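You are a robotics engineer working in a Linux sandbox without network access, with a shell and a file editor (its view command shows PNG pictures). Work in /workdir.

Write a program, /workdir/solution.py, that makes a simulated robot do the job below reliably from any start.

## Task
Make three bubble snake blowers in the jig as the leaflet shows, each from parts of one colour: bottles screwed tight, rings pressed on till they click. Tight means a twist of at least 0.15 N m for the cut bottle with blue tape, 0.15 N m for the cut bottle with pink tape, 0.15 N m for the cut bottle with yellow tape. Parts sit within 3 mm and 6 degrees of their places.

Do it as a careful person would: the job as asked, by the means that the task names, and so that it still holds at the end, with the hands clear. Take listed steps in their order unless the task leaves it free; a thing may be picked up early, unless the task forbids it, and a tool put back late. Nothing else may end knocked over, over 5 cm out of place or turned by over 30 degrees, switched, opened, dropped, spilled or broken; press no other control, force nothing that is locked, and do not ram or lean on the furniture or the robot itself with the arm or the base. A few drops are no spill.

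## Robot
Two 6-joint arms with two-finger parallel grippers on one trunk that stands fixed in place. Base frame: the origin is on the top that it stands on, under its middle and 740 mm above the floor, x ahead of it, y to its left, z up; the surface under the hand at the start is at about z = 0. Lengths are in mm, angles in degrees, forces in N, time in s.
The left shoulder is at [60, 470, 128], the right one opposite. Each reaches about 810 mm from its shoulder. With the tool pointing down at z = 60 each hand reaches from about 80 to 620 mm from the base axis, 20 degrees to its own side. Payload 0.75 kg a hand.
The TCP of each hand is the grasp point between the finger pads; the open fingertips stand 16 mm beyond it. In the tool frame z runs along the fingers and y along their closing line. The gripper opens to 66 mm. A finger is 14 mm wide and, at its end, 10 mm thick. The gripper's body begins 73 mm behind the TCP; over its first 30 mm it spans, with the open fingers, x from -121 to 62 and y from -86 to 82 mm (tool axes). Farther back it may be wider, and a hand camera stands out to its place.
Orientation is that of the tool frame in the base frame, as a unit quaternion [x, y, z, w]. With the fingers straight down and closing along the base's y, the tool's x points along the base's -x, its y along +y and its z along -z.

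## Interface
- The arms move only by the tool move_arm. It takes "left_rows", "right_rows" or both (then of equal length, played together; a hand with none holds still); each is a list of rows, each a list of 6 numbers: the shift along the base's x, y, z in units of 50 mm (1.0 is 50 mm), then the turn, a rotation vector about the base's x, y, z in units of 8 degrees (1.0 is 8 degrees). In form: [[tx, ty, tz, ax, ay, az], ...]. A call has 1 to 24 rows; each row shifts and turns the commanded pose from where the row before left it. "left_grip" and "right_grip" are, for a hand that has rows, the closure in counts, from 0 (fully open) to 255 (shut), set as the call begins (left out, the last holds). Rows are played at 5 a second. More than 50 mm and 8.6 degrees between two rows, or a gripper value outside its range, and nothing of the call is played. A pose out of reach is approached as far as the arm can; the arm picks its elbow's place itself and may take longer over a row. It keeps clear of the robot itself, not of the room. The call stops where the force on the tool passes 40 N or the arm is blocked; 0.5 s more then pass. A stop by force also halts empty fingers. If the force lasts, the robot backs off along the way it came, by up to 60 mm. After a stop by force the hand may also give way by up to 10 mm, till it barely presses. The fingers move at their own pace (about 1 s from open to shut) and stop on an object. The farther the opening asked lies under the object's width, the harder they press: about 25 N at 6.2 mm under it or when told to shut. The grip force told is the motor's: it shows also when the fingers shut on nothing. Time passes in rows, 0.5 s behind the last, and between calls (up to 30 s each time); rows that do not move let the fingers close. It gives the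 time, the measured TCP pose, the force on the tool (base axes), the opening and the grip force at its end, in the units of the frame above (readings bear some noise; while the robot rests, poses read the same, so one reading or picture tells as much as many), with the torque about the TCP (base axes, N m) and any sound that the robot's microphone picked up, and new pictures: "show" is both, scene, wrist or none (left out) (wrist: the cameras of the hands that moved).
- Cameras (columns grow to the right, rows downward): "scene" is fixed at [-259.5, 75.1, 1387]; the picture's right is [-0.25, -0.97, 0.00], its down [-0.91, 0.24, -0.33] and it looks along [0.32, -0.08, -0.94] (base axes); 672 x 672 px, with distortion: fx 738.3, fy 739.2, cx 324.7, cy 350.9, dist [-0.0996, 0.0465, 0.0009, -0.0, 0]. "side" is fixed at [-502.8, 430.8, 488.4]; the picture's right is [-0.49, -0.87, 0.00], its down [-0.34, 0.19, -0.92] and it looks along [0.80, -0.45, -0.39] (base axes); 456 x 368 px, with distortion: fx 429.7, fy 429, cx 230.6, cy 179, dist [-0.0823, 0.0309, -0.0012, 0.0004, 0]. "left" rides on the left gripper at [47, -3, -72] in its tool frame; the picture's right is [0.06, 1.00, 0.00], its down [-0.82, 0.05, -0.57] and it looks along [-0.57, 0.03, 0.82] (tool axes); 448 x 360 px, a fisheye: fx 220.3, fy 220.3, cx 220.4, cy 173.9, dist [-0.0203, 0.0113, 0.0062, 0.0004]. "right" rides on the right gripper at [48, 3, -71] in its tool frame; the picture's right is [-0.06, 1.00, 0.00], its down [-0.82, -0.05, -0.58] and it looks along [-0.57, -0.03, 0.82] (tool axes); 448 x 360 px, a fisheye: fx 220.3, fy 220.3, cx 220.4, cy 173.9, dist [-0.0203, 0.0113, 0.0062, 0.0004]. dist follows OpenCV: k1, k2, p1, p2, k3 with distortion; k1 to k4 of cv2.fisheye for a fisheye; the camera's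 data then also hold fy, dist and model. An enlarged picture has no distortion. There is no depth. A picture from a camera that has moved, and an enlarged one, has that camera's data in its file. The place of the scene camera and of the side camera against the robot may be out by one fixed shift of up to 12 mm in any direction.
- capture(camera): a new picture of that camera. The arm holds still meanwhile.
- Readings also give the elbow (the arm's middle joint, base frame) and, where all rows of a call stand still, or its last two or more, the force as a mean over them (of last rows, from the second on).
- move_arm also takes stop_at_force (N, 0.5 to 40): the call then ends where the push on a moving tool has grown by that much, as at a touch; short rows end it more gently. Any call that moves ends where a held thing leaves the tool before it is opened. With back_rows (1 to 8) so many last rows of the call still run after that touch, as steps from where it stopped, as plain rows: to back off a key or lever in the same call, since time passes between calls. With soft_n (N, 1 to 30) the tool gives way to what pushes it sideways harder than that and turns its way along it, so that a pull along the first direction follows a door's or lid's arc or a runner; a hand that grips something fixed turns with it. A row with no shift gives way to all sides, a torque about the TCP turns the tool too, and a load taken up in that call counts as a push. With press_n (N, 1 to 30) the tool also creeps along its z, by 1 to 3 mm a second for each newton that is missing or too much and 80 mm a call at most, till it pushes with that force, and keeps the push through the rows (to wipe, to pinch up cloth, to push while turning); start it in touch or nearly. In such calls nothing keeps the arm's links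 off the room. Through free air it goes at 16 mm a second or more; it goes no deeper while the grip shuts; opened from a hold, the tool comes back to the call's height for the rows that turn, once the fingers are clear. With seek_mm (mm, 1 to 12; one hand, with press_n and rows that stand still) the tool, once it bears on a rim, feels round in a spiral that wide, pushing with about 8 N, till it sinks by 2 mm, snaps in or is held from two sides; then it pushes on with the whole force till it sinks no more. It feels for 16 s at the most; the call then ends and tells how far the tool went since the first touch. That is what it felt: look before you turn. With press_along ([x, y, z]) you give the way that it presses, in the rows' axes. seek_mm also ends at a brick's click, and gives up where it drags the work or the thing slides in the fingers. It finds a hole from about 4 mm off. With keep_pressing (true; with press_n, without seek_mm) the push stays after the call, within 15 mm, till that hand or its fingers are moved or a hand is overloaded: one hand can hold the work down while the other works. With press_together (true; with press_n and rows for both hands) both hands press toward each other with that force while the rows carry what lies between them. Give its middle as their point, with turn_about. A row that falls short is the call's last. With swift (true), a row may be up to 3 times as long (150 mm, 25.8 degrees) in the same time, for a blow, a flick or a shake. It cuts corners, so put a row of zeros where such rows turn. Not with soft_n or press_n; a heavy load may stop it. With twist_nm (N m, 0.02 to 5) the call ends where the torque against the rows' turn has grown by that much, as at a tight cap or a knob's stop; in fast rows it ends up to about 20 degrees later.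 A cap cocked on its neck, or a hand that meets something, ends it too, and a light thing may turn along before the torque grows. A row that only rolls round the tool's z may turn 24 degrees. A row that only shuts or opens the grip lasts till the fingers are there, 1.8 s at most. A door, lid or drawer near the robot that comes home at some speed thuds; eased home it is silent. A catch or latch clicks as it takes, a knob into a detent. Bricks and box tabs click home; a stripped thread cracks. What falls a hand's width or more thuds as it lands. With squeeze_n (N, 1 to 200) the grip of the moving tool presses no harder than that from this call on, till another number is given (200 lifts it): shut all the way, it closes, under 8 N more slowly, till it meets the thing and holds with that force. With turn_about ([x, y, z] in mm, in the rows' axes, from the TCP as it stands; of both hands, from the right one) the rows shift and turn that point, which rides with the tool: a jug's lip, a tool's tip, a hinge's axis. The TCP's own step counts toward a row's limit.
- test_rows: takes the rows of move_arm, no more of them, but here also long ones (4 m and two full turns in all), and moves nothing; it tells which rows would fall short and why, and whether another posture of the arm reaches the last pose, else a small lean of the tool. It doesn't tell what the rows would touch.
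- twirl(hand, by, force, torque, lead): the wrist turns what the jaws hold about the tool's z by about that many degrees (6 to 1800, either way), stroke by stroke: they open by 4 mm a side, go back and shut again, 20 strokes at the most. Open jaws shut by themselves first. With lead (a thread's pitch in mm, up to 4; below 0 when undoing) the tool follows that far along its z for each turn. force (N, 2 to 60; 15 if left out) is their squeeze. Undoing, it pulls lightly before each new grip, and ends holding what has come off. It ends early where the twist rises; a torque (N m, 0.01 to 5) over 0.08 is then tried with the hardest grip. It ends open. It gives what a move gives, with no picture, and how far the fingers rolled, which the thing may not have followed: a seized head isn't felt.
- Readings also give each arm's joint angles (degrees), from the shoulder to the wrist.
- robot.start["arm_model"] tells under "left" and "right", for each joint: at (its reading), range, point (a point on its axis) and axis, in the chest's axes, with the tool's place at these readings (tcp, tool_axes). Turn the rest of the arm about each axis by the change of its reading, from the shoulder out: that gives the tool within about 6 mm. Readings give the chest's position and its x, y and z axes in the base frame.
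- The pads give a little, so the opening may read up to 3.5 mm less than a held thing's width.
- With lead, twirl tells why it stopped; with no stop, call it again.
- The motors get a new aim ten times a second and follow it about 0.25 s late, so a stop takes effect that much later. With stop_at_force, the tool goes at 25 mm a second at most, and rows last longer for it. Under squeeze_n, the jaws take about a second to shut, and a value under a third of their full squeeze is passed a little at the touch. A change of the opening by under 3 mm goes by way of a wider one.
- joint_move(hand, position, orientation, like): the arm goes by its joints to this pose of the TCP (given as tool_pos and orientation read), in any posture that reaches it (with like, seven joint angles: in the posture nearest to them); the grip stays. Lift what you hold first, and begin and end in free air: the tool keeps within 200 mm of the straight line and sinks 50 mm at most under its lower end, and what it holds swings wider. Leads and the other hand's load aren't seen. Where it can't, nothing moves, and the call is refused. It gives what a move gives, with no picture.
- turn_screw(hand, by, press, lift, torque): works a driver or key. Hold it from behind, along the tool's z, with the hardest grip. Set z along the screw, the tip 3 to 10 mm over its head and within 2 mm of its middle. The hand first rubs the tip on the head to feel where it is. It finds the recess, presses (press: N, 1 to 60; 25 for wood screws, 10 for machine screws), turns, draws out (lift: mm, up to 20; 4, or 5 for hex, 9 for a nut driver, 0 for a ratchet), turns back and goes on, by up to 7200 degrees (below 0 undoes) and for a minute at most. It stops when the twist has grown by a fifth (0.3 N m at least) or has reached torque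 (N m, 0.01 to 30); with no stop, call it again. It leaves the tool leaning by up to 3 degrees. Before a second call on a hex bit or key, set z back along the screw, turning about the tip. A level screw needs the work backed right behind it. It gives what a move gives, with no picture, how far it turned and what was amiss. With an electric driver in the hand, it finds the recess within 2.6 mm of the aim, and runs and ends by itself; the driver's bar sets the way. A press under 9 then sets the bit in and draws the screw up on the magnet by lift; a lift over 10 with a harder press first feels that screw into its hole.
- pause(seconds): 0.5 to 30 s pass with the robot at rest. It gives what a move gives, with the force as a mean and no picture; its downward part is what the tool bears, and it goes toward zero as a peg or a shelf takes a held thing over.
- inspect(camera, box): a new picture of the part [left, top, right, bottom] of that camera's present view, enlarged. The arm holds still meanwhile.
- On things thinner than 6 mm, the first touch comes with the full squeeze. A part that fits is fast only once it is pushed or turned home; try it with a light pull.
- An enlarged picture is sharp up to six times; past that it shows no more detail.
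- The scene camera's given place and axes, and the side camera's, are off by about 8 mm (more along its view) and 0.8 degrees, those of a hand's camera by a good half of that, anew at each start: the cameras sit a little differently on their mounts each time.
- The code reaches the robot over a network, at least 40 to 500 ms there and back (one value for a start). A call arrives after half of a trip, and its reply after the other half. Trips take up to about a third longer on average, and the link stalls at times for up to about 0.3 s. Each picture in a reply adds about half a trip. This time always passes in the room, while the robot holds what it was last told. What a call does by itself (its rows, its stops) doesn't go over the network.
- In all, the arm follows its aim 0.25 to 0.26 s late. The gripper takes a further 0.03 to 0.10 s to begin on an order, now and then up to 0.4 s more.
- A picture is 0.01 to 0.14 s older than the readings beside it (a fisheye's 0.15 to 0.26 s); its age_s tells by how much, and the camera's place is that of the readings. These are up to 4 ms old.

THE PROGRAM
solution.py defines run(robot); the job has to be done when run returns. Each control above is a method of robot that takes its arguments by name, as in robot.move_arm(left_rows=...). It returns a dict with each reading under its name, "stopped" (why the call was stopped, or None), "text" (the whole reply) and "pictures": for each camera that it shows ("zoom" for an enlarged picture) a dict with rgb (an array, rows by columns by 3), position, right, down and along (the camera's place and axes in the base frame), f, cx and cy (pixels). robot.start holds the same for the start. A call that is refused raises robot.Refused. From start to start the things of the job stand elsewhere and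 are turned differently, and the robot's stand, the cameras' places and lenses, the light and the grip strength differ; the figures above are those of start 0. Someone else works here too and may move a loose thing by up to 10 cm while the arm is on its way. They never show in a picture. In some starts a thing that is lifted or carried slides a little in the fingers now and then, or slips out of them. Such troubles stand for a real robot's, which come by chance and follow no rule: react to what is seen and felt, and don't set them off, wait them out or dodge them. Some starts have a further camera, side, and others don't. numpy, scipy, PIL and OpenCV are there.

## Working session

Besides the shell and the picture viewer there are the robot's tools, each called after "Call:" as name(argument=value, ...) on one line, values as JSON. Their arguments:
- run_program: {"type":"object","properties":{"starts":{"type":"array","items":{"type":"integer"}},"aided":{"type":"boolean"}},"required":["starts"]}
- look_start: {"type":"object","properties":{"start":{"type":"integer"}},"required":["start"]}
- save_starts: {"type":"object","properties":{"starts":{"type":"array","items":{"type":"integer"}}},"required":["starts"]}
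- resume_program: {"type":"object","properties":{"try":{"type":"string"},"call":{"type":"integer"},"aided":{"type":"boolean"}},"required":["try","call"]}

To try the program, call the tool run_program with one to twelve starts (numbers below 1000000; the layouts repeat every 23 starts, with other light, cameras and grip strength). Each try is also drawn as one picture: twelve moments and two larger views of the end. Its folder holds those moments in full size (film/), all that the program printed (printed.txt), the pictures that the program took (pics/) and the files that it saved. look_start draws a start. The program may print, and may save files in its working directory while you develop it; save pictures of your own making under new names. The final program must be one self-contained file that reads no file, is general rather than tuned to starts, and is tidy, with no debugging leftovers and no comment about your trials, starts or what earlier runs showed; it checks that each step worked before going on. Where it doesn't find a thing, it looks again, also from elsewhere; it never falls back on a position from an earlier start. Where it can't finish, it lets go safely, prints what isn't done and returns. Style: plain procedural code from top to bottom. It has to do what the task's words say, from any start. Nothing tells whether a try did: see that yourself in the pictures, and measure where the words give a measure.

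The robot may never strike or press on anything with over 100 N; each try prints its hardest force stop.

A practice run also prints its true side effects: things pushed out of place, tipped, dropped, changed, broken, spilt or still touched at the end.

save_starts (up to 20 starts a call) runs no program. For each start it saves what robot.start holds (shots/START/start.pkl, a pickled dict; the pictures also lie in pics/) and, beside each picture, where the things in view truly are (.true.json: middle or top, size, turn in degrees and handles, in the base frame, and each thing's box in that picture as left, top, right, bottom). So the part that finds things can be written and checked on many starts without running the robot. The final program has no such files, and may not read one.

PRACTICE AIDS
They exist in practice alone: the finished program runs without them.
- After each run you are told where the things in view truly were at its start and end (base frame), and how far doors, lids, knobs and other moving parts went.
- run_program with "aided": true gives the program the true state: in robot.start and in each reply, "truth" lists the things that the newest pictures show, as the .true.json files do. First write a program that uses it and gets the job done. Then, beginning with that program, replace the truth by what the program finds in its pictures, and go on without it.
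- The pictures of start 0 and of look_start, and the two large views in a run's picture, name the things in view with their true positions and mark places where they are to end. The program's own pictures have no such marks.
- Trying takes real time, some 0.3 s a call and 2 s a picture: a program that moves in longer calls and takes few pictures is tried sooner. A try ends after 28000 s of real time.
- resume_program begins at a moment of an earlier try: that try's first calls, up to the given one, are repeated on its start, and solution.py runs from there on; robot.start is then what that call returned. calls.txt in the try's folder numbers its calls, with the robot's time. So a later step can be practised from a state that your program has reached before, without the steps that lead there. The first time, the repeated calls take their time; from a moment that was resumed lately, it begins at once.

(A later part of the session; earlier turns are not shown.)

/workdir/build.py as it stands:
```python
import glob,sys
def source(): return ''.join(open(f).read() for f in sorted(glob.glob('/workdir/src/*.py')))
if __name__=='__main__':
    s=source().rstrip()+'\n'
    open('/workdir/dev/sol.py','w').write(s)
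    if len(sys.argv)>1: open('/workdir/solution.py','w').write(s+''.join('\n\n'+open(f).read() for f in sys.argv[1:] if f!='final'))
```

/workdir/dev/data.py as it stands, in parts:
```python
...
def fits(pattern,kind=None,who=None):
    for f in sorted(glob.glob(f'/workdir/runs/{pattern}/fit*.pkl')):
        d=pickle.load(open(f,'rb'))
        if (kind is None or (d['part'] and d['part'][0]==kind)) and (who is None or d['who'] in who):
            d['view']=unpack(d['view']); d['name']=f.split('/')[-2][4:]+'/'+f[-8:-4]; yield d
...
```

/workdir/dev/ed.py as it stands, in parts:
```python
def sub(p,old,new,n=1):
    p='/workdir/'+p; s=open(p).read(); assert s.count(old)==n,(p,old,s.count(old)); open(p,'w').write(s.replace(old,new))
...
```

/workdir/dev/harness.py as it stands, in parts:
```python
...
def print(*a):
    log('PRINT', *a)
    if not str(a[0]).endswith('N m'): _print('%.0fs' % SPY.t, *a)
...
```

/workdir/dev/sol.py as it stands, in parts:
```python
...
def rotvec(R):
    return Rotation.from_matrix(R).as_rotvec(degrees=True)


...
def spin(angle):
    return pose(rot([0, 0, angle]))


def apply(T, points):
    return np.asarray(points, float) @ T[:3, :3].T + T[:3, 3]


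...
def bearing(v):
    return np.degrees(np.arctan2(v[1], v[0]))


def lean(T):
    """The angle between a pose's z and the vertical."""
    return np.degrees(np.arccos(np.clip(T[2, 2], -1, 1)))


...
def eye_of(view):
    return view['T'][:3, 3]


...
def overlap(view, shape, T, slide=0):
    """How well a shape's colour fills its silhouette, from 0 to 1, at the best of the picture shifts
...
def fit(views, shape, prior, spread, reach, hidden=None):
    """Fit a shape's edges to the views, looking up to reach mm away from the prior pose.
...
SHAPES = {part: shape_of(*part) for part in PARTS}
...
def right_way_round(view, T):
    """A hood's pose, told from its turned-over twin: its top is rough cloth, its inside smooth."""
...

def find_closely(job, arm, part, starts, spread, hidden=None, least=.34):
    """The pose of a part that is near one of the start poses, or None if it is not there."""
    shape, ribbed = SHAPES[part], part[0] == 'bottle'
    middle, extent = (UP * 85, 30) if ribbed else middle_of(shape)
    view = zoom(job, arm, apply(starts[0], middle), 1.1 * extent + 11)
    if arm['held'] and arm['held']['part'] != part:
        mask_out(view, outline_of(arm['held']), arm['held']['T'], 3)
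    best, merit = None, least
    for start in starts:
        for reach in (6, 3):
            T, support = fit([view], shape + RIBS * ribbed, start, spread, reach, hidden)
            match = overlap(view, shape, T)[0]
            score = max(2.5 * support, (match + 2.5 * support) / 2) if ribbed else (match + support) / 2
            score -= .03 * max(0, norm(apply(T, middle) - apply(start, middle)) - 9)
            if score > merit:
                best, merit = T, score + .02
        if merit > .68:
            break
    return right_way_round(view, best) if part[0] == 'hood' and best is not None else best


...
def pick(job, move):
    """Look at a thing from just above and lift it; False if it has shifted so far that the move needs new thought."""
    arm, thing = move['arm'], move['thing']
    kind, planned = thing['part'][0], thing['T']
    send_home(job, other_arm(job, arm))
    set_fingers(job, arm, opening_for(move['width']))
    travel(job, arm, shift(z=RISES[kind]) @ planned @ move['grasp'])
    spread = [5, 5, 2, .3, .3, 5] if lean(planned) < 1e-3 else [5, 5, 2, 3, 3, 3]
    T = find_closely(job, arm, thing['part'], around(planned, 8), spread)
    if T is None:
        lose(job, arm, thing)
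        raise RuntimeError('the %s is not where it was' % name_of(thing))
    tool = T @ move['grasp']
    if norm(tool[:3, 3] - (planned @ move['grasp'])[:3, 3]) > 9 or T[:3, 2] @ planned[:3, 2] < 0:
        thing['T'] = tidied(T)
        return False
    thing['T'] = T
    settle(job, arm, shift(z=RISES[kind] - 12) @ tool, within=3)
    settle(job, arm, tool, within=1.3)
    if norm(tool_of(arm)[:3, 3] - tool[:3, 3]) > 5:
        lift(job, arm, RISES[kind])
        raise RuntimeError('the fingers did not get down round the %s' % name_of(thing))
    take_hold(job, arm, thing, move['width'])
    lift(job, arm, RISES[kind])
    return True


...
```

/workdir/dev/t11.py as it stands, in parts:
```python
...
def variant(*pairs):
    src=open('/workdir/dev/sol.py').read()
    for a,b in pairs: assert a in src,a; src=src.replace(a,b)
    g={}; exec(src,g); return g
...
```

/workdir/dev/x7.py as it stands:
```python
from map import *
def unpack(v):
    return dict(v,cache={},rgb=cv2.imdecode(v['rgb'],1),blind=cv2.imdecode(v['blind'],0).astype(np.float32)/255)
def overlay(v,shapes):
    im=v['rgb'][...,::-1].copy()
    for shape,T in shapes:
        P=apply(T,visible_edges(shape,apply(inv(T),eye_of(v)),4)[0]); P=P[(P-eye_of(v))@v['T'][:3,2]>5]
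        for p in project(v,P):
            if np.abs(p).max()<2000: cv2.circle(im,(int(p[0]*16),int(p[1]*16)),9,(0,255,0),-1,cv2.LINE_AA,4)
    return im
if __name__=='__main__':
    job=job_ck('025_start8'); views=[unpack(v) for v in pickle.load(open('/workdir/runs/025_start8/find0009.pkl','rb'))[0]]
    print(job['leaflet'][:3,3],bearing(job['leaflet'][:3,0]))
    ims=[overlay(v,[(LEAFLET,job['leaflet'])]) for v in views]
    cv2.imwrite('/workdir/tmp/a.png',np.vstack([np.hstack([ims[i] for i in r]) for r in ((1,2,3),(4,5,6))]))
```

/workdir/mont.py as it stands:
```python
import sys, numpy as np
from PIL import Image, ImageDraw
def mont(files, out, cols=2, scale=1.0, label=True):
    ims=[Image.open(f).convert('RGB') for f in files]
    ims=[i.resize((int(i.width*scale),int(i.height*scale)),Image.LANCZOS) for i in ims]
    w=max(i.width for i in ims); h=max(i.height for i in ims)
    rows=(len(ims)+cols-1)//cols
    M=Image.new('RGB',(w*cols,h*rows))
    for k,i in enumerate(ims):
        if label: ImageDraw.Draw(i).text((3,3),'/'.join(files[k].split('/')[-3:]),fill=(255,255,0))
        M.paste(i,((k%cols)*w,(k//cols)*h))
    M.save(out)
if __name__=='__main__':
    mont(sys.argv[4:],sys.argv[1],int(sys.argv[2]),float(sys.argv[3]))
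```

View /workdir/tmp/m.png

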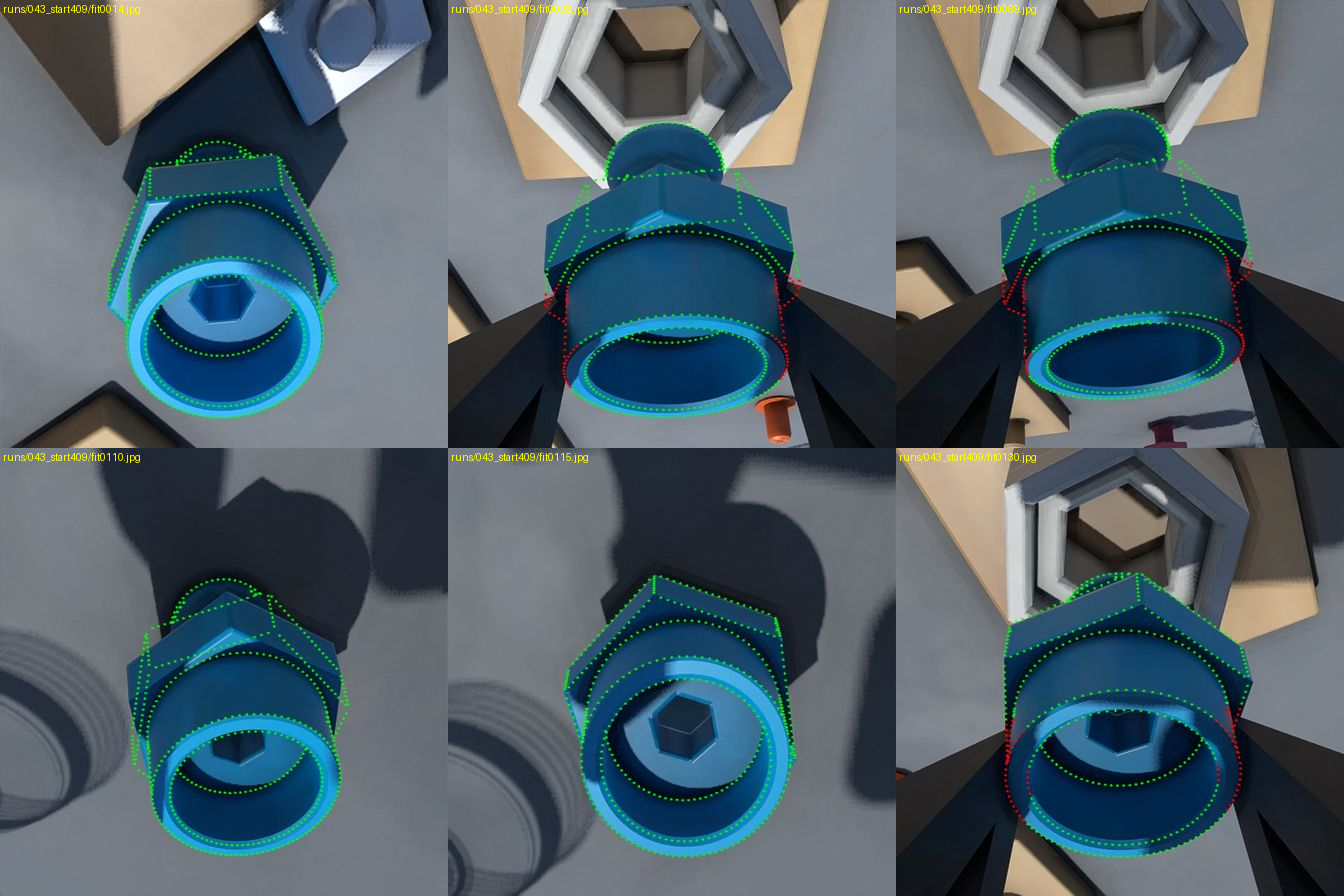

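```bash
cd /workdir; sed -n 108,128p runs/043_start405/log.txt | cut -c1-250; echo; sed -n 56,80p runs/043_start408/log.txt | cut -c1-250; echo; sed -n 136,154p runs/043_start404/log.txt | cut -c1-250; echo; sed -n 14,40p runs/043_start409/log.txt | cut -c1-250
```

```text
    STAYS True blue mouthpiece
CHECKPOINT call 76
    PLAN ('mouthpiece', 'yellow') at [147.6 307.1  -0.6] lean [0. 0.] yaw 44.0 cost 6.3 left tilt 30 socket yellow -> [ 293.8 -107.6   12.5] lean [0.1 0. ] yaw 149.7 cpu 53
#77 170s set_fingers<pick  left_rows=1 squeeze_n=200 left_grip=49  | [303.1  94.7 106.7] F[ 0 -1 -5] Tq[-0.17, -0.06, 0.0] w52.8 g0  
#78 175s travel<pick  left_rows=21  | [163.6 305.4 108.5] F[ 5 -5  0] Tq[-0.07, -0.24, 0.05] w52.8 g0  
#79 176s travel<pick  left_rows=2  | [159.6 307.9  98.7] F[1 0 3] Tq[0.04, 0.23, 0.0] w52.8 g0  
    travel miss [-1.2  0.8  3.7]
#80 177s zoom<find_closely  left_rows=1  | [159.4 308.   98.4] F[2 0 2] Tq[0.02, 0.26, -0.03] w52.8 g0  
#81 177s zoom<find_closely inspect camera=left   
    fit0081 pick mouthpiece-yellow ok n2 sup 0.55 match 0.95 moved [-2.3  0.9 -1.5] [ 0.2 -0.5 -0.6] -> [145.3 308.   -2.1] lean [-0.5 -0.2] yaw 43.4 
#82 179s settle<pick  left_rows=2  | [157.9 307.7  86. ] F[1 0 3] Tq[0.03, 0.25, 0.0] w52.8 g0  
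#83 180s settle<pick  left_rows=1  | [157.6 308.6  82. ] F[0 0 4] Tq[0.04, 0.25, -0.04] w52.8 g0  
    settle miss [-0.5  0.5  0.1] [ 0.1 -0.  -0.1]
#84 182s settle<pick  left_rows=4  | [157.7 309.8  53.6] F[1 0 4] Tq[0.17, 0.16, -0.1] w52.8 g0  
#85 183s settle<pick  left_rows=1  | [156.6 308.4  46.7] F[ 1 -1  4] Tq[0.14, 0.17, -0.14] w52.8 g0  
#86 184s settle<pick  left_rows=1  | [157.3 308.8  45.4] F[ 0 -1  3] Tq[0.09, 0.21, -0.08] w52.8 g0  
    settle miss [-0.6  0.4 -0.2] [-0.1  0.3 -0.2]
#87 186s set_fingers<take_hold  left_rows=1 squeeze_n=20 left_grip=255  | [157.7 309.1  43.8] F[ 1 -1  2] Tq[0.09, 0.03, -0.09] w0.0 g26  
PRINT the fingers did not close on the yellow mouthpiece
#88 187s let_go<look_after  left_rows=1  | [158.1 308.9  43.6] F[ 1 -1  1] Tq[0.12, 0.24, -0.01] w0.0 g25  
#89 189s set_fingers<let_go  left_rows=1 squeeze_n=200 left_grip=72  | [158.4 308.9  43.4] F[ 1 -1  2] Tq[0.13, 0.13, -0.06] w46.7 g0  

#39 113s travel<bring_over  right_rows=2  | [ 309.7 -116.   110.7] F[0 1 3] Tq[0.01, -0.04, 0.01] w37.0 g18  
    travel miss [ 0.5 -1.5  1.9]
#40 114s measure_in_hand<bring_over  right_rows=1  | [ 309.6 -116.1  110.3] F[0 1 3] Tq[-0.04, -0.04, 0.06] w37.0 g17  
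#41 115s zoom<find_closely  right_rows=1  | [ 309.7 -116.2  110.2] F[0 0 3] Tq[-0.04, -0.04, -0.02] w37.0 g18  
#42 115s zoom<find_closely inspect camera=right   
    fit0042 measure_in_hand mouthpiece-yellow ok n2 sup 0.59 match 0.94 moved [0.6 0.1 0.5] [ 1.1 -1.6  4.2] -> [ 313.4 -111.4   61.9] lean [-1.8 -1.2] yaw 34.0 
#43 117s settle<hold_over  right_rows=3  | [ 311.7 -118.    91.5] F[1 1 3] Tq[-0.04, 0.17, 0.08] w37.0 g17  
#44 118s settle<hold_over  right_rows=1  | [ 310.1 -114.4   87.3] F[ 0 -1  3] Tq[-0.03, 0.2, 0.06] w37.0 g17  
    settle miss [ 0.2 -0.2  0.3] [-0.  -0.1 -0.2]
#45 120s lower<push_home  right_rows=5  | [ 309.6 -110.6   78.7] F[ 2  4 10] Tq[-0.06, 0.09, 0.1] w37.0 g17  
    lower to 11.0 got 16.8 off [-0.5  4.2]
#46 121s lift<install  right_rows=4  | [ 310.5 -110.4  105.9] F[ 0 -1 -4] Tq[0.12, -0.11, -0.09] w37.0 g18  
#47 123s travel<sight_seat  right_rows=2  | [275.1 -99.6 118.3] F[ 5  6 -1] Tq[-0.08, 0.17, 0.05] w37.0 g17  
    travel miss [-0.3  2.3  4.1]
#48 124s zoom<sight_seat  right_rows=1  | [ 274.9 -100.1  118. ] F[ 6  6 -2] Tq[-0.08, 0.19, 0.05] w37.0 g17  
#49 124s zoom<sight_seat inspect camera=right   
    fit0049 sight_seat socket ok n5 sup 0.33 match 0.00 moved [-0.  -2.4  2.1] [ 0.2 -0.4 -0.4] -> [ 312.1 -108.7    1.2] lean [-0.4 -0.3] yaw 29.7 
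#50 126s travel<bring_over  right_rows=2  | [ 309.3 -111.   110.4] F[-5 -4 -1] Tq[0.02, -0.21, -0.08] w37.0 g18  
    travel miss [-0.1  0.3  2.6]
#51 127s measure_in_hand<bring_over  right_rows=1  | [ 309.1 -110.7  110.6] F[-4 -5 -1] Tq[0.06, -0.12, -0.08] w37.0 g17  
#52 128s zoom<find_closely  right_rows=1  | [ 309.3 -110.6  110.7] F[-4 -5 -1] Tq[0.03, -0.15, -0.04] w37.0 g18  
#53 128s zoom<find_closely inspect camera=right   
    fit0053 measure_in_hand mouthpiece-yellow ok n2 sup 0.63 match 0.93 moved [-0.2 -6.3  1. ] [-12.8   0.9  -1.6] -> [ 312.1 -112.7   63.6] lean [ 0.5 12.1] yaw 28.2 
PRINT the yellow mouthpiece has shifted in the fingers
#54 136s travel<bring_over  right_rows=20  | [124.2 111.3 110.1] F[ -3 -10   0] Tq[-0.19, 0.0, 0.14] w37.0 g18  

    travel miss [ 2.3 -2.1  6.9]
#92 210s zoom<find_closely  left_rows=1  | [627.5 210.5  99.4] F[-1  0  1] Tq[0.09, -0.01, -0.04] w53.0 g0  
#93 210s zoom<find_closely inspect camera=left   
    fit0093 pick mouthpiece-yellow ok n2 sup 0.64 match 0.95 moved [-0.3 -0.4  2.7] [-0.6 -0.   0.7] -> [632.2 193.1   0.5] lean [-0.   0.6] yaw 37.2 
#94 212s settle<pick  left_rows=2  | [623.9 212.3  86.4] F[3 0 1] Tq[0.09, 0.05, -0.03] w53.0 g0  
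    settle miss [-1.3 -0.9  2.7] [-0.3 -0.1 -0.2]
#95 213s settle<pick  left_rows=5  | [620.5 215.3  40.8] F[ 1 -1  3] Tq[0.12, 0.15, -0.1] w53.0 g0  
#96 214s settle<pick  left_rows=3  | [623.4 214.7  46.2] F[ 2 -1 -3] Tq[0.01, -0.05, 0.02] w53.0 g0  
#97 215s settle<pick  left_rows=1  | [624.7 214.9  43.6] F[14 -3 -2] Tq[-0.02, 0.21, -0.09] w53.0 g0  
#98 216s settle<pick  left_rows=3  | [627.  212.1  60.7] F[10 -3 -1] Tq[0.01, 0.23, -0.07] w53.0 g0  
#99 217s settle<pick  left_rows=2  | [622.9 213.3  49. ] F[-3  0  2] Tq[0.09, -0.01, -0.01] w53.0 g0  
#100 218s settle<pick  left_rows=1  | [623.8 213.   44.3] F[-12   4   0] Tq[-0.03, -0.2, 0.09] w53.0 g0  
#101 219s settle<pick  left_rows=2  | [624.8 212.2  55.3] F[ 2  0 -5] Tq[-0.06, -0.18, 0.1] w53.0 g0  
#102 220s settle<pick  left_rows=1  | [623.  214.3  49.7] F[ 1 -1  3] Tq[0.12, 0.17, -0.1] w53.0 g0  
#103 221s settle<pick  left_rows=1  | [623.  214.8  43.7] F[-11   3   1] Tq[-0.01, 0.27, -0.08] w53.0 g0  
    settle miss [-2.2  1.8 -4.3] [ 0.2  0.7 -0.1]
#104 223s lift<pick  left_rows=7  | [625.  213.5  91. ] F[ 2 -1 -4] Tq[-0.12, -0.21, 0.12] w53.0 g0  
PRINT the fingers did not get down round the yellow mouthpiece
CHECKPOINT call 104

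#10 70s set_fingers<pick  right_rows=1 squeeze_n=200 right_grip=49  | [ 272.  -479.8  250.5] F[1 0 1] Tq[-0.07, 0.2, 0.0] w52.7 g0  
#11 75s travel<pick  right_rows=20  | [333.2  80.3 102.2] F[-4 -9  0] Tq[-0.1, 0.14, -0.01] w52.7 g0  
#12 76s travel<pick  right_rows=2  | [338.4  79.3  91.4] F[ -6 -11   0] Tq[0.07, -0.14, 0.03] w52.7 g0  
    travel miss [ 1.3 -0.7 -3.1]
#13 77s zoom<find_closely  right_rows=1  | [338.5  79.4  91.6] F[ -5 -10  -1] Tq[0.15, -0.19, 0.04] w52.7 g0  
#14 77s zoom<find_closely inspect camera=right   
    fit0014 pick mouthpiece-blue ok n2 sup 0.53 match 0.94 moved [0.7 0.5 0.8] [ 0.5 -0.7  0. ] -> [336.4  84.5  -0.2] lean [-0.7 -0.5] yaw 0.1 
#15 78s settle<pick  right_rows=1  | [338.4  78.4  83.1] F[1 2 2] Tq[-0.17, 0.11, -0.02] w52.7 g0  
    settle miss [ 0.7 -1.6  0.6] [-0.3  0.2 -0.2]
#16 80s settle<pick  right_rows=4  | [337.6  78.4  51.6] F[0 2 3] Tq[-0.15, 0.15, -0.06] w52.7 g0  
#17 80s settle<pick  right_rows=1  | [337.3  79.5  43.5] F[2 2 4] Tq[-0.18, 0.02, 0.01] w52.7 g0  
    settle miss [ 0.3 -0.6 -2.9] [-0.4  0.4  0.3]
#18 82s set_fingers<take_hold  right_rows=1 squeeze_n=20 right_grip=255  | [335.8  79.3  41.1] F[-2 -5  2] Tq[0.29, -0.08, -0.01] w36.7 g19  
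#19 84s lift<pick  right_rows=7  | [337.1  80.6  84.3] F[ 1  1 -5] Tq[0.11, -0.14, 0.01] w36.7 g19  
#20 86s travel<sight_seat  right_rows=8  | [340.2  14.9 118.4] F[ 7 10 -1] Tq[0.05, -0.17, -0.06] w36.7 g20  
#21 88s travel<sight_seat  right_rows=2  | [338.3  10.7  98.8] F[0 1 2] Tq[-0.09, 0.21, 0.04] w36.7 g19  
    travel miss [ 0.  -2.1  5.2]
#22 88s zoom<sight_seat  right_rows=1  | [338.4  10.8  97.7] F[0 0 2] Tq[-0.12, 0.15, 0.03] w36.7 g19  
#23 88s zoom<sight_seat inspect camera=right   
    fit0023 sight_seat socket ok n5 sup 0.25 match 0.00 moved [ 0.1 -0.8  0.4] [ 0.5 -0.4 -0.2] -> [302.6   8.   -0.4] lean [-0.4 -0.5] yaw 30.5 
#24 91s travel<bring_over  right_rows=4  | [302.6   2.9 114.4] F[2 1 2] Tq[-0.05, 0.13, 0.02] w36.7 g19  
#25 92s travel<bring_over  right_rows=2  | [302.5   2.6 102.8] F[-4 -7 -1] Tq[0.16, -0.08, -0.09] w36.7 g19  
    travel miss [-2.7 -0.6  2.1]
#26 92s measure_in_hand<bring_over  right_rows=1  | [302.6   2.7 102.9] F[-4 -7 -1] Tq[0.19, -0.04, -0.08] w36.7 g19  
#27 93s zoom<find_closely  right_rows=1  | [302.7   2.7 103. ] F[-5 -7  0] Tq[0.14, -0.08, -0.07] w36.7 g20  
#28 93s zoom<find_closely inspect camera=right   
    fit0028 measure_in_hand mouthpiece-blue ok n2 sup 0.57 match 0.93 moved [ 0.7 -0.6  3.5] [-0.2 -0.4  1.4] -> [300.9   6.9  63.9] lean [-0.6  0.2] yaw 32.3 
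```

```bash
cd /workdir; cat dev/data.py; cat dev/both.sh; cat > dev/t40.py <<'E'
# hexagon alternatives for mouthpiece fits
from data import *
import sol as m
n=0
for i,d in enumerate(fits(sys.argv[2],who=('pick','measure_in_hand','set_down'))):
    if not d['part'] or d['part'][0]!='mouthpiece' or not d['ok']: continue
    n+=1
    if n%2!=int(sys.argv[1]): continue
    v=dict(d['view'],cache={}); sh=m.SHAPES[d['part']]; out=[]
    for a in (0,20,30,-20):
        T,s=m.fit([v],sh,d['T']@m.spin(a),d['spread'],3)
        yaw=(m.bearing((inv(d['T'])@T)[:2,0])+30)%60-30
        out.append((yaw,s,m.overlap(v,sh,T)[0]))
    alt=max((o for o in out[1:] if abs(o[0])>8),key=lambda o:o[1]+o[2],default=None)
    print(d['name'],d['who'],'%.2f %.2f'%out[0][1:], 'ALT %.0f dsup %.3f dmatch %.3f'%(alt[0],alt[1]-out[0][1],alt[2]-out[0][2]) if alt else '')
E
cd dev; export OMP_NUM_THREADS=1; (python3 t40.py 0 '04[0-3]_*' > ../tmp/t40a.txt &  python3 t40.py 1 '04[0-3]_*' > ../tmp/t40b.txt; wait); cat ../tmp/t40[ab].txt | wc -l; cat ../tmp/t40[ab].txt | grep ALT | sort -k9 -g -t' ' | awk '{print}' | sort -k8,8g | tail -30
```

```text
from x7 import *
import glob,os
PREP=[1,3,4,6,7,9,11,13,15,19,20,21]
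def views_of(name):
    if isinstance(name,int): return pickle.load(open(f'/workdir/tmp/prep{name}.pkl','rb'))[2]
    f=sorted(glob.glob(f'/workdir/runs/{name}/find*.pkl'))[0]
    return [unpack(v) for v in pickle.load(open(f,'rb'))[0]]
def layout_of(name): return name if isinstance(name,int) else int(name.split('start')[1])%23
SETS=PREP+[f'025_start{s}' for s in (0,2,3,5,8,10)]
def fits(pattern,kind=None,who=None):
    for f in sorted(glob.glob(f'/workdir/runs/{pattern}/fit*.pkl')):
        d=pickle.load(open(f,'rb'))
        if (kind is None or (d['part'] and d['part'][0]==kind)) and (who is None or d['who'] in who):
            d['view']=unpack(d['view']); d['name']=f.split('/')[-2][4:]+'/'+f[-8:-4]; yield d
def true_of(d,T=None):
    part=d['part']; mid=apply(d['T'] if T is None else T,[0,0,height_of(part[0])/2])
    c=[t for t in d['truth'] if part[0] in t['name'] and (part[1]=='orange' or part[1] in t['name'])]
    t=min(c,key=lambda t:norm(mid-t['centre'])); return mid-t['centre'],t['tilt']
cd /workdir; python3 build.py; cd dev; export OMP_NUM_THREADS=1
python3 $1 0 $2 > /workdir/tmp/o0.txt 2>&1 & python3 $1 1 $2 > /workdir/tmp/o1.txt 2>&1; wait; cat /workdir/tmp/o0.txt /workdir/tmp/o1.txt | sed 's/np.float64//g; s/array//g'
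298
start405/0029 measure_in_hand 0.61 0.96 ALT -19 dsup -0.103 dmatch -0.034
start406/0094 measure_in_hand 0.55 0.94 ALT -17 dsup -0.103 dmatch -0.017
start349/0092 measure_in_hand 0.55 0.93 ALT -27 dsup -0.102 dmatch -0.003
start409/0159 measure_in_hand 0.62 0.95 ALT 18 dsup -0.102 dmatch -0.032
start341/0095 pick 0.54 0.95 ALT -16 dsup -0.097 dmatch -0.024
start401/0109 measure_in_hand 0.58 0.96 ALT 18 dsup -0.096 dmatch -0.031
start343/0118 measure_in_hand 0.55 0.94 ALT -18 dsup -0.095 dmatch -0.025
start356/0132 measure_in_hand 0.63 0.96 ALT -14 dsup -0.095 dmatch -0.023
start320/0050 pick 0.30 0.73 ALT 18 dsup -0.094 dmatch -0.013
start309/0114 measure_in_hand 0.59 0.95 ALT -17 dsup -0.093 dmatch -0.022
start318/0102 pick 0.48 0.94 ALT 28 dsup -0.093 dmatch -0.032
start333/0121 measure_in_hand 0.59 0.96 ALT 15 dsup -0.093 dmatch -0.023
start349/0076 pick 0.58 0.94 ALT -30 dsup -0.093 dmatch -0.005
start349/0056 measure_in_hand 0.47 0.94 ALT -29 dsup -0.091 dmatch -0.024
start408/0089 measure_in_hand 0.64 0.95 ALT -19 dsup -0.089 dmatch -0.030
start339/0029 measure_in_hand 0.55 0.96 ALT -16 dsup -0.081 dmatch -0.021
start343/0040 measure_in_hand 0.53 0.96 ALT -18 dsup -0.060 dmatch -0.026
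start309/0099 pick 0.43 0.96 ALT 29 dsup -0.045 dmatch -0.059
start409/0110 set_down 0.57 0.96 ALT 17 dsup -0.015 dmatch 0.003
start408/0053 measure_in_hand 0.63 0.93 ALT 22 dsup 0.042 dmatch 0.015
start408/0058 measure_in_hand 0.60 0.92 ALT 23 dsup 0.042 dmatch 0.015
start408/0070 set_down 0.59 0.96 ALT 18 dsup 0.046 dmatch 0.002
start409/0099 measure_in_hand 0.60 0.93 ALT 20 dsup 0.051 dmatch 0.018
start409/0089 measure_in_hand 0.59 0.93 ALT 20 dsup 0.060 dmatch 0.020
start409/0070 measure_in_hand 0.60 0.92 ALT 22 dsup 0.072 dmatch 0.022
start409/0054 measure_in_hand 0.57 0.93 ALT 26 dsup 0.085 dmatch 0.024
start408/0029 measure_in_hand 0.58 0.94 ALT 26 dsup 0.090 dmatch 0.017
start409/0041 measure_in_hand 0.56 0.93 ALT 26 dsup 0.091 dmatch 0.024
start408/0042 measure_in_hand 0.59 0.94 ALT 21 dsup 0.100 dmatch 0.016
start409/0028 measure_in_hand 0.57 0.93 ALT 27 dsup 0.100 dmatch 0.022
```

```bash
cd /workdir; cp -r src tmp/src_ctx7; cat > tmp/e1.py <<'E'
import sys; sys.path.insert(0,'/workdir/dev')
from ed import *
sub('/workdir/src/i_skills.py','''def find_closely(job''','''def hexagon_turned(view, shape, T, spread):
    """A mouthpiece's pose, or a turned one that suits the view better: fingertips that catch its corners turn it."""
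    fits = [fit([view], shape, T @ spin(angle), spread, 3) for angle in (0, 15, 30, -15)]
    best = max(fits, key=lambda result: result[1])[0]
    return fit([view], shape, best, spread, 3)[0] if abs(bearing((inv(T) @ best)[:, 0])) > 7 else T


def find_closely(job''')
sub('/workdir/src/i_skills.py','''    return right_way_round(view, best) if part[0] == 'hood' and best is not None else best
''','''    if best is not None and part[0] == 'hood':
        return right_way_round(view, best)
    if best is not None and part[0] == 'mouthpiece' and not hidden:
        return hexagon_turned(view, shape, best, spread)
    return best
''')
sub('/workdir/src/i_skills.py','''> 9 or T[:3, 2] @ planned[:3, 2] < 0:''','''> 9 or norm(rotvec((inv(planned) @ T)[:3, :3])) > 15:''')
E
cat dev/ed.py; python3 tmp/e1.py; cat > dev/t40.py <<'E'
# hexagon alternatives for mouthpiece fits
from data import *
import sol as m
n=0;k=0
for i,d in enumerate(fits(sys.argv[2],who=('pick','measure_in_hand','set_down'))):
    if not d['part'] or not d['ok']: continue
    turn=norm(m.rotvec((inv(d['prior'])@d['T'])[:3,:3]))
    if d['who']=='pick' and turn>12 and sys.argv[1]=='0': print('PICKTURN',d['name'],d['part'],round(turn))
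    if d['part'][0]!='mouthpiece': continue
    n+=1
    if n%2!=int(sys.argv[1]): continue
    v=dict(d['view'],cache={}); sh=m.SHAPES[d['part']]; k+=1
    T=m.hexagon_turned(v,sh,d['T'],d['spread'])
    if T is not d['T']: print(d['name'],d['who'],'yaw %.0f'%m.bearing((inv(d['T'])@T)[:,0]),(T-d['T'])[:3,3].round(1),'lean %.0f'%m.lean(T))
print(k)
E
bash dev/both.sh t40.py '0[34]*_*'
```

```text
def sub(p,old,new,n=1):
    p='/workdir/'+p; s=open(p).read(); assert s.count(old)==n,(p,old,s.count(old)); open(p,'w').write(s.replace(old,new))
def between(p,a,b,new):
    p='/workdir/'+p; s=open(p).read(); i=s.index(a); j=s.index(b,i) if b else len(s); open(p,'w').write(s[:i]+new+s[j:])
Traceback (most recent call last):
  File "/workdir/dev/t40.py", line 13, in <module>
    T=m.hexagon_turned(v,sh,d['T'],d['spread'])
      ^^^^^^^^^^^^^^^^
AttributeError: module 'sol' has no attribute 'hexagon_turned'
Traceback (most recent call last):
  File "/workdir/dev/t40.py", line 13, in <module>
    T=m.hexagon_turned(v,sh,d['T'],d['spread'])
      ^^^^^^^^^^^^^^^^
AttributeError: module 'sol' has no attribute 'hexagon_turned'Traceback (most recent call last):
  File "/workdir/tmp/e1.py", line 3, in <module>
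    sub('/workdir/src/i_skills.py','''def find_closely(job''','''def hexagon_turned(view, shape, T, spread):
    ~~~^^^^^^^^^^^^^^^^^^^^^^^^^^^^^^^^^^^^^^^^^^^^^^^^^^^^^^^^^^^^^^^^^^^^^^^^^^^^^^^^^^^^^^^^^^^^^^^^^^^^^
        """A mouthpiece's pose, or a turned one that suits the view better: fingertips that catch its corners turn it."""
        ^^^^^^^^^^^^^^^^^^^^^^^^^^^^^^^^^^^^^^^^^^^^^^^^^^^^^^^^^^^^^^^^^^^^^^^^^^^^^^^^^^^^^^^^^^^^^^^^^^^^^^^^^^^^^^^^^
    ...<4 lines>...
    
    
    def find_closely(job''')
    ^^^^^^^^^^^^^^^^^^^^^^^^
  File "/workdir/dev/ed.py", line 2, in sub
    p='/workdir/'+p; s=open(p).read(); assert s.count(old)==n,(p,old,s.count(old)); open(p,'w').write(s.replace(old,new))
                       ~~~~^^^
FileNotFoundError: [Errno 2] No such file or directory: '/workdir//workdir/src/i_skills.py'
```

```bash
cd /workdir; sed -i "s#'/workdir/src/#'src/#" tmp/e1.py; python3 tmp/e1.py; bash dev/both.sh t40.py '0[34]*_*'
```

```text
PICKTURN start51/0174 ('mouthpiece', 'yellow') 13
start51/0174 pick yaw -6 [-2.5  1.3  1. ] lean 23
PICKTURN start51/0179 ('mouthpiece', 'yellow') 18
start51/0199 pick yaw -22 [-0.8 -1.4 -2.4] lean 1
start51/0224 measure_in_hand yaw 15 [2.5 0.3 3.1] lean 5
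start57/0183 measure_in_hand yaw 32 [-0.1 -0.  -0. ] lean 3
start62/0157 measure_in_hand yaw 25 [0.4 0.8 1.3] lean 3
start62/0183 measure_in_hand yaw 10 [-1.6  0.9  0.3] lean 4
start62/0209 measure_in_hand yaw 2 [-0.2  2.3 -0.4] lean 7
PICKTURN start62/0262 ('mouthpiece', 'yellow') 16
start64/0249 set_down yaw 32 [ 0.  -0.   0.2] lean 92
PICKTURN start64/0254 ('mouthpiece', 'yellow') 16
PICKTURN start69/0111 ('mouthpiece', 'pink') 17
start69/0121 pick yaw 15 [-0.1  1.8  3.1] lean 7
start51/0214 pick yaw 59 [-0.1  0.  -0.1] lean 90
start54/0202 set_down yaw -21 [-0.2 -0.4  0.4] lean 90
PICKTURN start54/0207 ('mouthpiece', 'blue') 18
PICKTURN start54/0266 ('mouthpiece', 'pink') 15
PICKTURN start64/0225 ('mouthpiece', 'blue') 19
start64/0301 measure_in_hand yaw 12 [ 0.  -0.1 -0. ] lean 1
PICKTURN start316/0559 ('hood', 'yellow') 180
PICKTURN start318/0620 ('hood', 'yellow') 179
PICKTURN start319/0583 ('hood', 'blue') 171
PICKTURN start322/0677 ('hood', 'yellow') 179
PICKTURN start333/0596 ('hood', 'yellow') 180
start408/0029 measure_in_hand yaw 26 [ 0.  0. -0.] lean 1
start408/0053 measure_in_hand yaw 31 [-0.  0. -0.] lean 12
start408/0070 set_down yaw 18 [-0.  -0.1  0.1] lean 1
PICKTURN start408/0075 ('mouthpiece', 'yellow') 20
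start409/0041 measure_in_hand yaw 26 [-0.   0.1 -0. ] lean 1
start409/0070 measure_in_hand yaw 22 [ 0.  0. -0.] lean 2
start409/0099 measure_in_hand yaw 20 [ 0.   0.1 -0. ] lean 2
PICKTURN start409/0115 ('mouthpiece', 'blue') 20
339
start51/0212 measure_in_hand yaw 17 [ 1.1 -1.3  1.3] lean 5
start62/0170 measure_in_hand yaw 21 [ 0.   2.3 -0.1] lean 8
start62/0198 measure_in_hand yaw 12 [-0.9  0.2  0.3] lean 3
start62/0218 measure_in_hand yaw 5 [0.7 2.9 0.1] lean 8
start64/0254 pick yaw 55 [-0. -0. -1.] lean 92
start69/0116 pick yaw 13 [-0.8 -4.   7.8] lean 12
start54/0261 set_down yaw -20 [-0.1 -0.2  0.3] lean 90
start408/0042 measure_in_hand yaw 21 [-0.  0. -0.] lean 2
start408/0058 measure_in_hand yaw 32 [-0.  0. -0.] lean 1
start409/0028 measure_in_hand yaw 27 [-0.   0.1 -0. ] lean 1
start409/0054 measure_in_hand yaw 33 [ 0.  0. -0.] lean 1
start409/0089 measure_in_hand yaw 21 [ 0.   0.1 -0. ] lean 2
start409/0110 set_down yaw 17 [-0.  -0.1  0.1] lean 1
339
```

```bash
cd /workdir; grep -E "fit04(5|6|7|8|9)|fit05[012]" runs/043_start403/log.txt | cut -c1-220; grep -E "fit056" runs/043_start409/log.txt | cut -c1-220; ls runs/043_start403/fit04[5-9]*.jpg;  python3 mont.py tmp/m.png 3 1 runs/043_start403/fit0463.jpg runs/043_start403/fit0466.jpg runs/043_start403/fit0470.jpg runs/043_start409/fit0560.jpg $(grep -E "sight_seat bottle-yellow ok" runs/043_start403/log.txt | head -1 | awk '{print "runs/043_start403/"$1".jpg"}')
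```

```text
    fit0453 pick hood-yellow ok n2 sup 0.40 match 0.96 moved [0.2 1.  0.1] [ 0.1 -0.4 -0.3] -> [ 289.7 -396.3    0.5] lean [-0.4 -0.1] yaw -1.4 
    fit0463 sight_seat bottle-yellow NONE n10 sup 0.12 match 0.01 moved [0.4 2.7 0.1] [ 0.1 -0.3  0.1] -> [ 300.3 -102.1   44.2] lean [-0.2 -0.1] yaw 56.7 
    fit0466 sight_seat bottle-yellow NONE n10 sup 0.08 match 0.00 moved [-0.7  1.5  5.2] [0.3 0.7 0. ] -> [ 299.2 -103.3   49.4] lean [ 0.8 -0.2] yaw 56.7 
    fit0470 sight_seat bottle-yellow NONE n10 sup 0.11 match 0.00 moved [0.8 1.3 4.7] [ 0.2 -0.3 -0.1] -> [ 300.6 -103.4   48.8] lean [-0.3 -0.1] yaw 56.5 
    fit0475 measure_in_hand hood-yellow ok n2 sup 0.44 match 0.97 moved [ 0.2  1.6 -2.1] [ 4.4 -2.1 -0.8] -> [148.8  -0.1  30.1] lean [-2.  -4.3] yaw 59.3 
    fit0485 set_down hood-yellow ok n2 sup 0.41 match 0.97 moved [ 0.2 -0.3 -1.5] [ 0.7 -0.6 -0.8] -> [150.9   0.6  -1.5] lean [-0.6 -0.7] yaw 59.2 
    fit0489 pick hood-yellow ok n2 sup 0.36 match 0.97 moved [-0.2  0.4 -0.7] [0.5 0.  0.3] -> [150.6   1.   -2.2] lean [ 0.  -0.5] yaw 59.5 
    fit0499 sight_seat bottle-yellow ok n2 sup 0.30 match 0.31 moved [-0.2  1.9  0.3] [-0.   0.2  0.2] -> [ 299.7 -102.9   44.4] lean [0.3 0.1] yaw 56.8 
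    fit0504 measure_in_hand hood-yellow ok n2 sup 0.40 match 0.96 moved [-1.   0.1  0.5] [1.8 0.7 0.3] -> [ 298.8 -103.9  177. ] lean [ 0.4 -2.1] yaw 76.9 
    fit0515 stays_at hood-yellow ok n2 sup 0.40 match 0.96 moved [ 0.7 -0.  -1.3] [ 0.8 -1.  -2. ] -> [ 300.6 -102.9  139.2] lean [-0.9 -0.7] yaw 74.7 
    fit0520 pick hood-pink ok n10 sup 0.28 match 0.96 moved [ 0.5  0.6 -1. ] [ 0.4 -0.   0.6] -> [ 157.4 -158.3   -1. ] lean [-0.  -0.4] yaw 0.4 
    fit0560 sight_seat bottle-pink NONE n10 sup 0.12 match 0.02 moved [ 0.8 -0.4 -3.8] [-0.4 -0.5 -0.3] -> [304.5 -96.6  39.6] lean [-0.6  0.4] yaw 56.3 
    fit0563 sight_seat bottle-pink ok n10 sup 0.23 match 0.14 moved [-0.6 -0.   0.9] [-0.5 -0.3  0.2] -> [303.1 -96.2  44.3] lean [-0.3  0.4] yaw 56.8 
    fit0568 measure_in_hand hood-pink ok n2 sup 0.42 match 0.95 moved [-0.  -1.  -0.4] [ 3.8 -3.2  0.3] -> [301.5 -97.4 176.7] lean [-3.5 -4.3] yaw 56.9 
runs/043_start403/fit0453.jpg
runs/043_start403/fit0463.jpg
runs/043_start403/fit0466.jpg
runs/043_start403/fit0470.jpg
runs/043_start403/fit0475.jpg
runs/043_start403/fit0485.jpg
runs/043_start403/fit0489.jpg
runs/043_start403/fit0499.jpg
```

View /workdir/tmp/m.png

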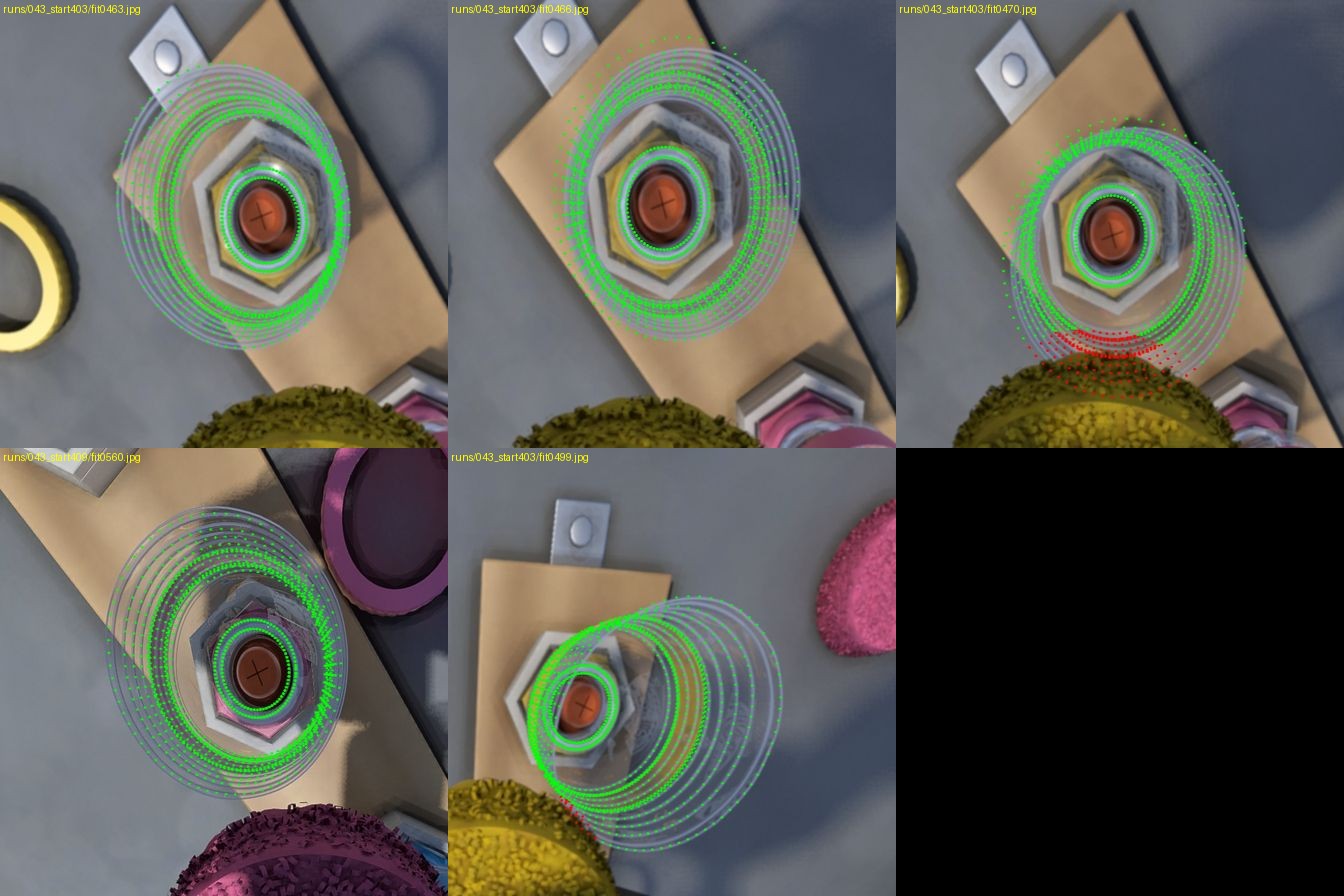

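```bash
cd /workdir; cat > dev/t41.py <<'E'
from data import *
import sol as m
R=[]
for i,d in enumerate(fits(sys.argv[2],kind='bottle',who=('sight_seat',))):
    if i%2!=int(sys.argv[1]): continue
    v=dict(d['view'],cache={}); e=apply(inv(d['prior']),m.eye_of(v))
    T,s=m.fit([v],m.SHAPES[d['part']]+m.RIBS,d['T'],d['spread'],3)
    print('R %.0f %.0f %.2f %.2f %d %s %s'%(norm(e[:2]),e[2],s,m.overlap(v,m.SHAPES[d['part']],T)[0],d['ok'],(d['T']-d['prior'])[:3,3].round(1).tolist(),d['name']))
E
bash dev/both.sh t41.py '04[0-3]_*' | sort -k2,2g > tmp/t41.txt; wc -l tmp/t41.txt; head -32 tmp/t41.txt; awk '{b=int($2/15); n[b]++; s[b]+=$4; m[b]+=$5} END{for(b in n) print b*15,n[b],s[b]/n[b],m[b]/n[b]}' tmp/t41.txt | sort -g
```

```text
117 tmp/t41.txt
R 8 275 0.08 0.00 0 [-0.7, 1.5, 5.2] start403/0466
R 15 245 0.12 0.00 0 [0.8, 1.3, 4.7] start403/0470
R 15 270 0.17 0.02 1 [1.7, 0.5, 3.4] start411/0487
R 17 247 0.13 0.03 0 [0.8, -0.4, -3.8] start409/0560
R 18 266 0.12 0.01 0 [0.4, 2.7, 0.1] start403/0463
R 19 264 0.24 0.01 1 [-0.5, 2.6, -2.5] start317/0510
R 20 235 0.21 0.03 1 [-0.5, 2.4, -1.0] start333/0702
R 20 267 0.20 0.04 1 [1.3, -0.6, -3.2] start312/0567
R 21 237 0.19 0.07 1 [-2.0, 0.7, 2.3] start340/0531
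R 22 270 0.20 0.02 1 [0.6, 1.2, 4.1] start345/0514
R 22 271 0.19 0.02 1 [-0.4, -0.1, 3.0] start318/0533
R 22 271 0.20 0.03 1 [1.2, -0.2, -3.8] start344/0524
R 22 273 0.16 0.01 1 [0.5, 2.7, -3.1] start343/0524
R 22 273 0.19 0.00 1 [-0.5, 1.3, 4.8] start321/0571
R 23 243 0.15 0.00 1 [-0.0, 1.1, 4.3] start340/0501
R 23 248 0.24 0.02 1 [0.2, -0.3, 2.2] start312/0535
R 24 275 0.22 0.01 1 [-0.5, -0.2, 3.1] start308/0553
R 25 238 0.25 0.09 1 [0.5, -2.3, 0.4] start408/0622
R 25 245 0.17 0.02 1 [-1.9, 0.6, 2.1] start409/0592
R 26 284 0.19 0.06 1 [0.2, 0.2, 1.0] start341/0478
R 27 238 0.28 0.08 1 [-1.4, -2.8, 1.4] start339/0572
R 27 244 0.27 0.09 1 [0.2, 3.0, 1.0] start356/0519
R 28 235 0.31 0.04 1 [-0.1, -2.5, 2.9] start319/0528
R 28 239 0.17 0.00 1 [0.1, 0.9, -0.1] start400/0600
R 28 260 0.23 0.05 1 [0.8, 0.8, 1.3] start404/0560
R 29 230 0.28 0.04 1 [-0.4, 0.5, 1.0] start404/0598
R 29 262 0.21 0.02 1 [-0.2, -1.2, 7.2] start401/0482
R 29 273 0.21 0.01 1 [0.9, 0.6, 7.4] start309/0489
R 30 229 0.25 0.04 1 [-0.0, 1.2, 0.1] start345/0580
R 30 240 0.19 0.07 1 [0.3, 0.4, 1.2] start343/0554
R 30 263 0.18 0.00 1 [1.5, -1.0, 6.7] start411/0523
R 31 239 0.24 0.13 1 [-0.2, 1.2, 0.3] start308/0582
0 1 0.08 0
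15 27 0.203704 0.0303704
30 34 0.258529 0.132353
45 19 0.253684 0.127895
60 21 0.25 0.302381
75 14 0.230714 0.504286
90 1 0.19 0.05
```

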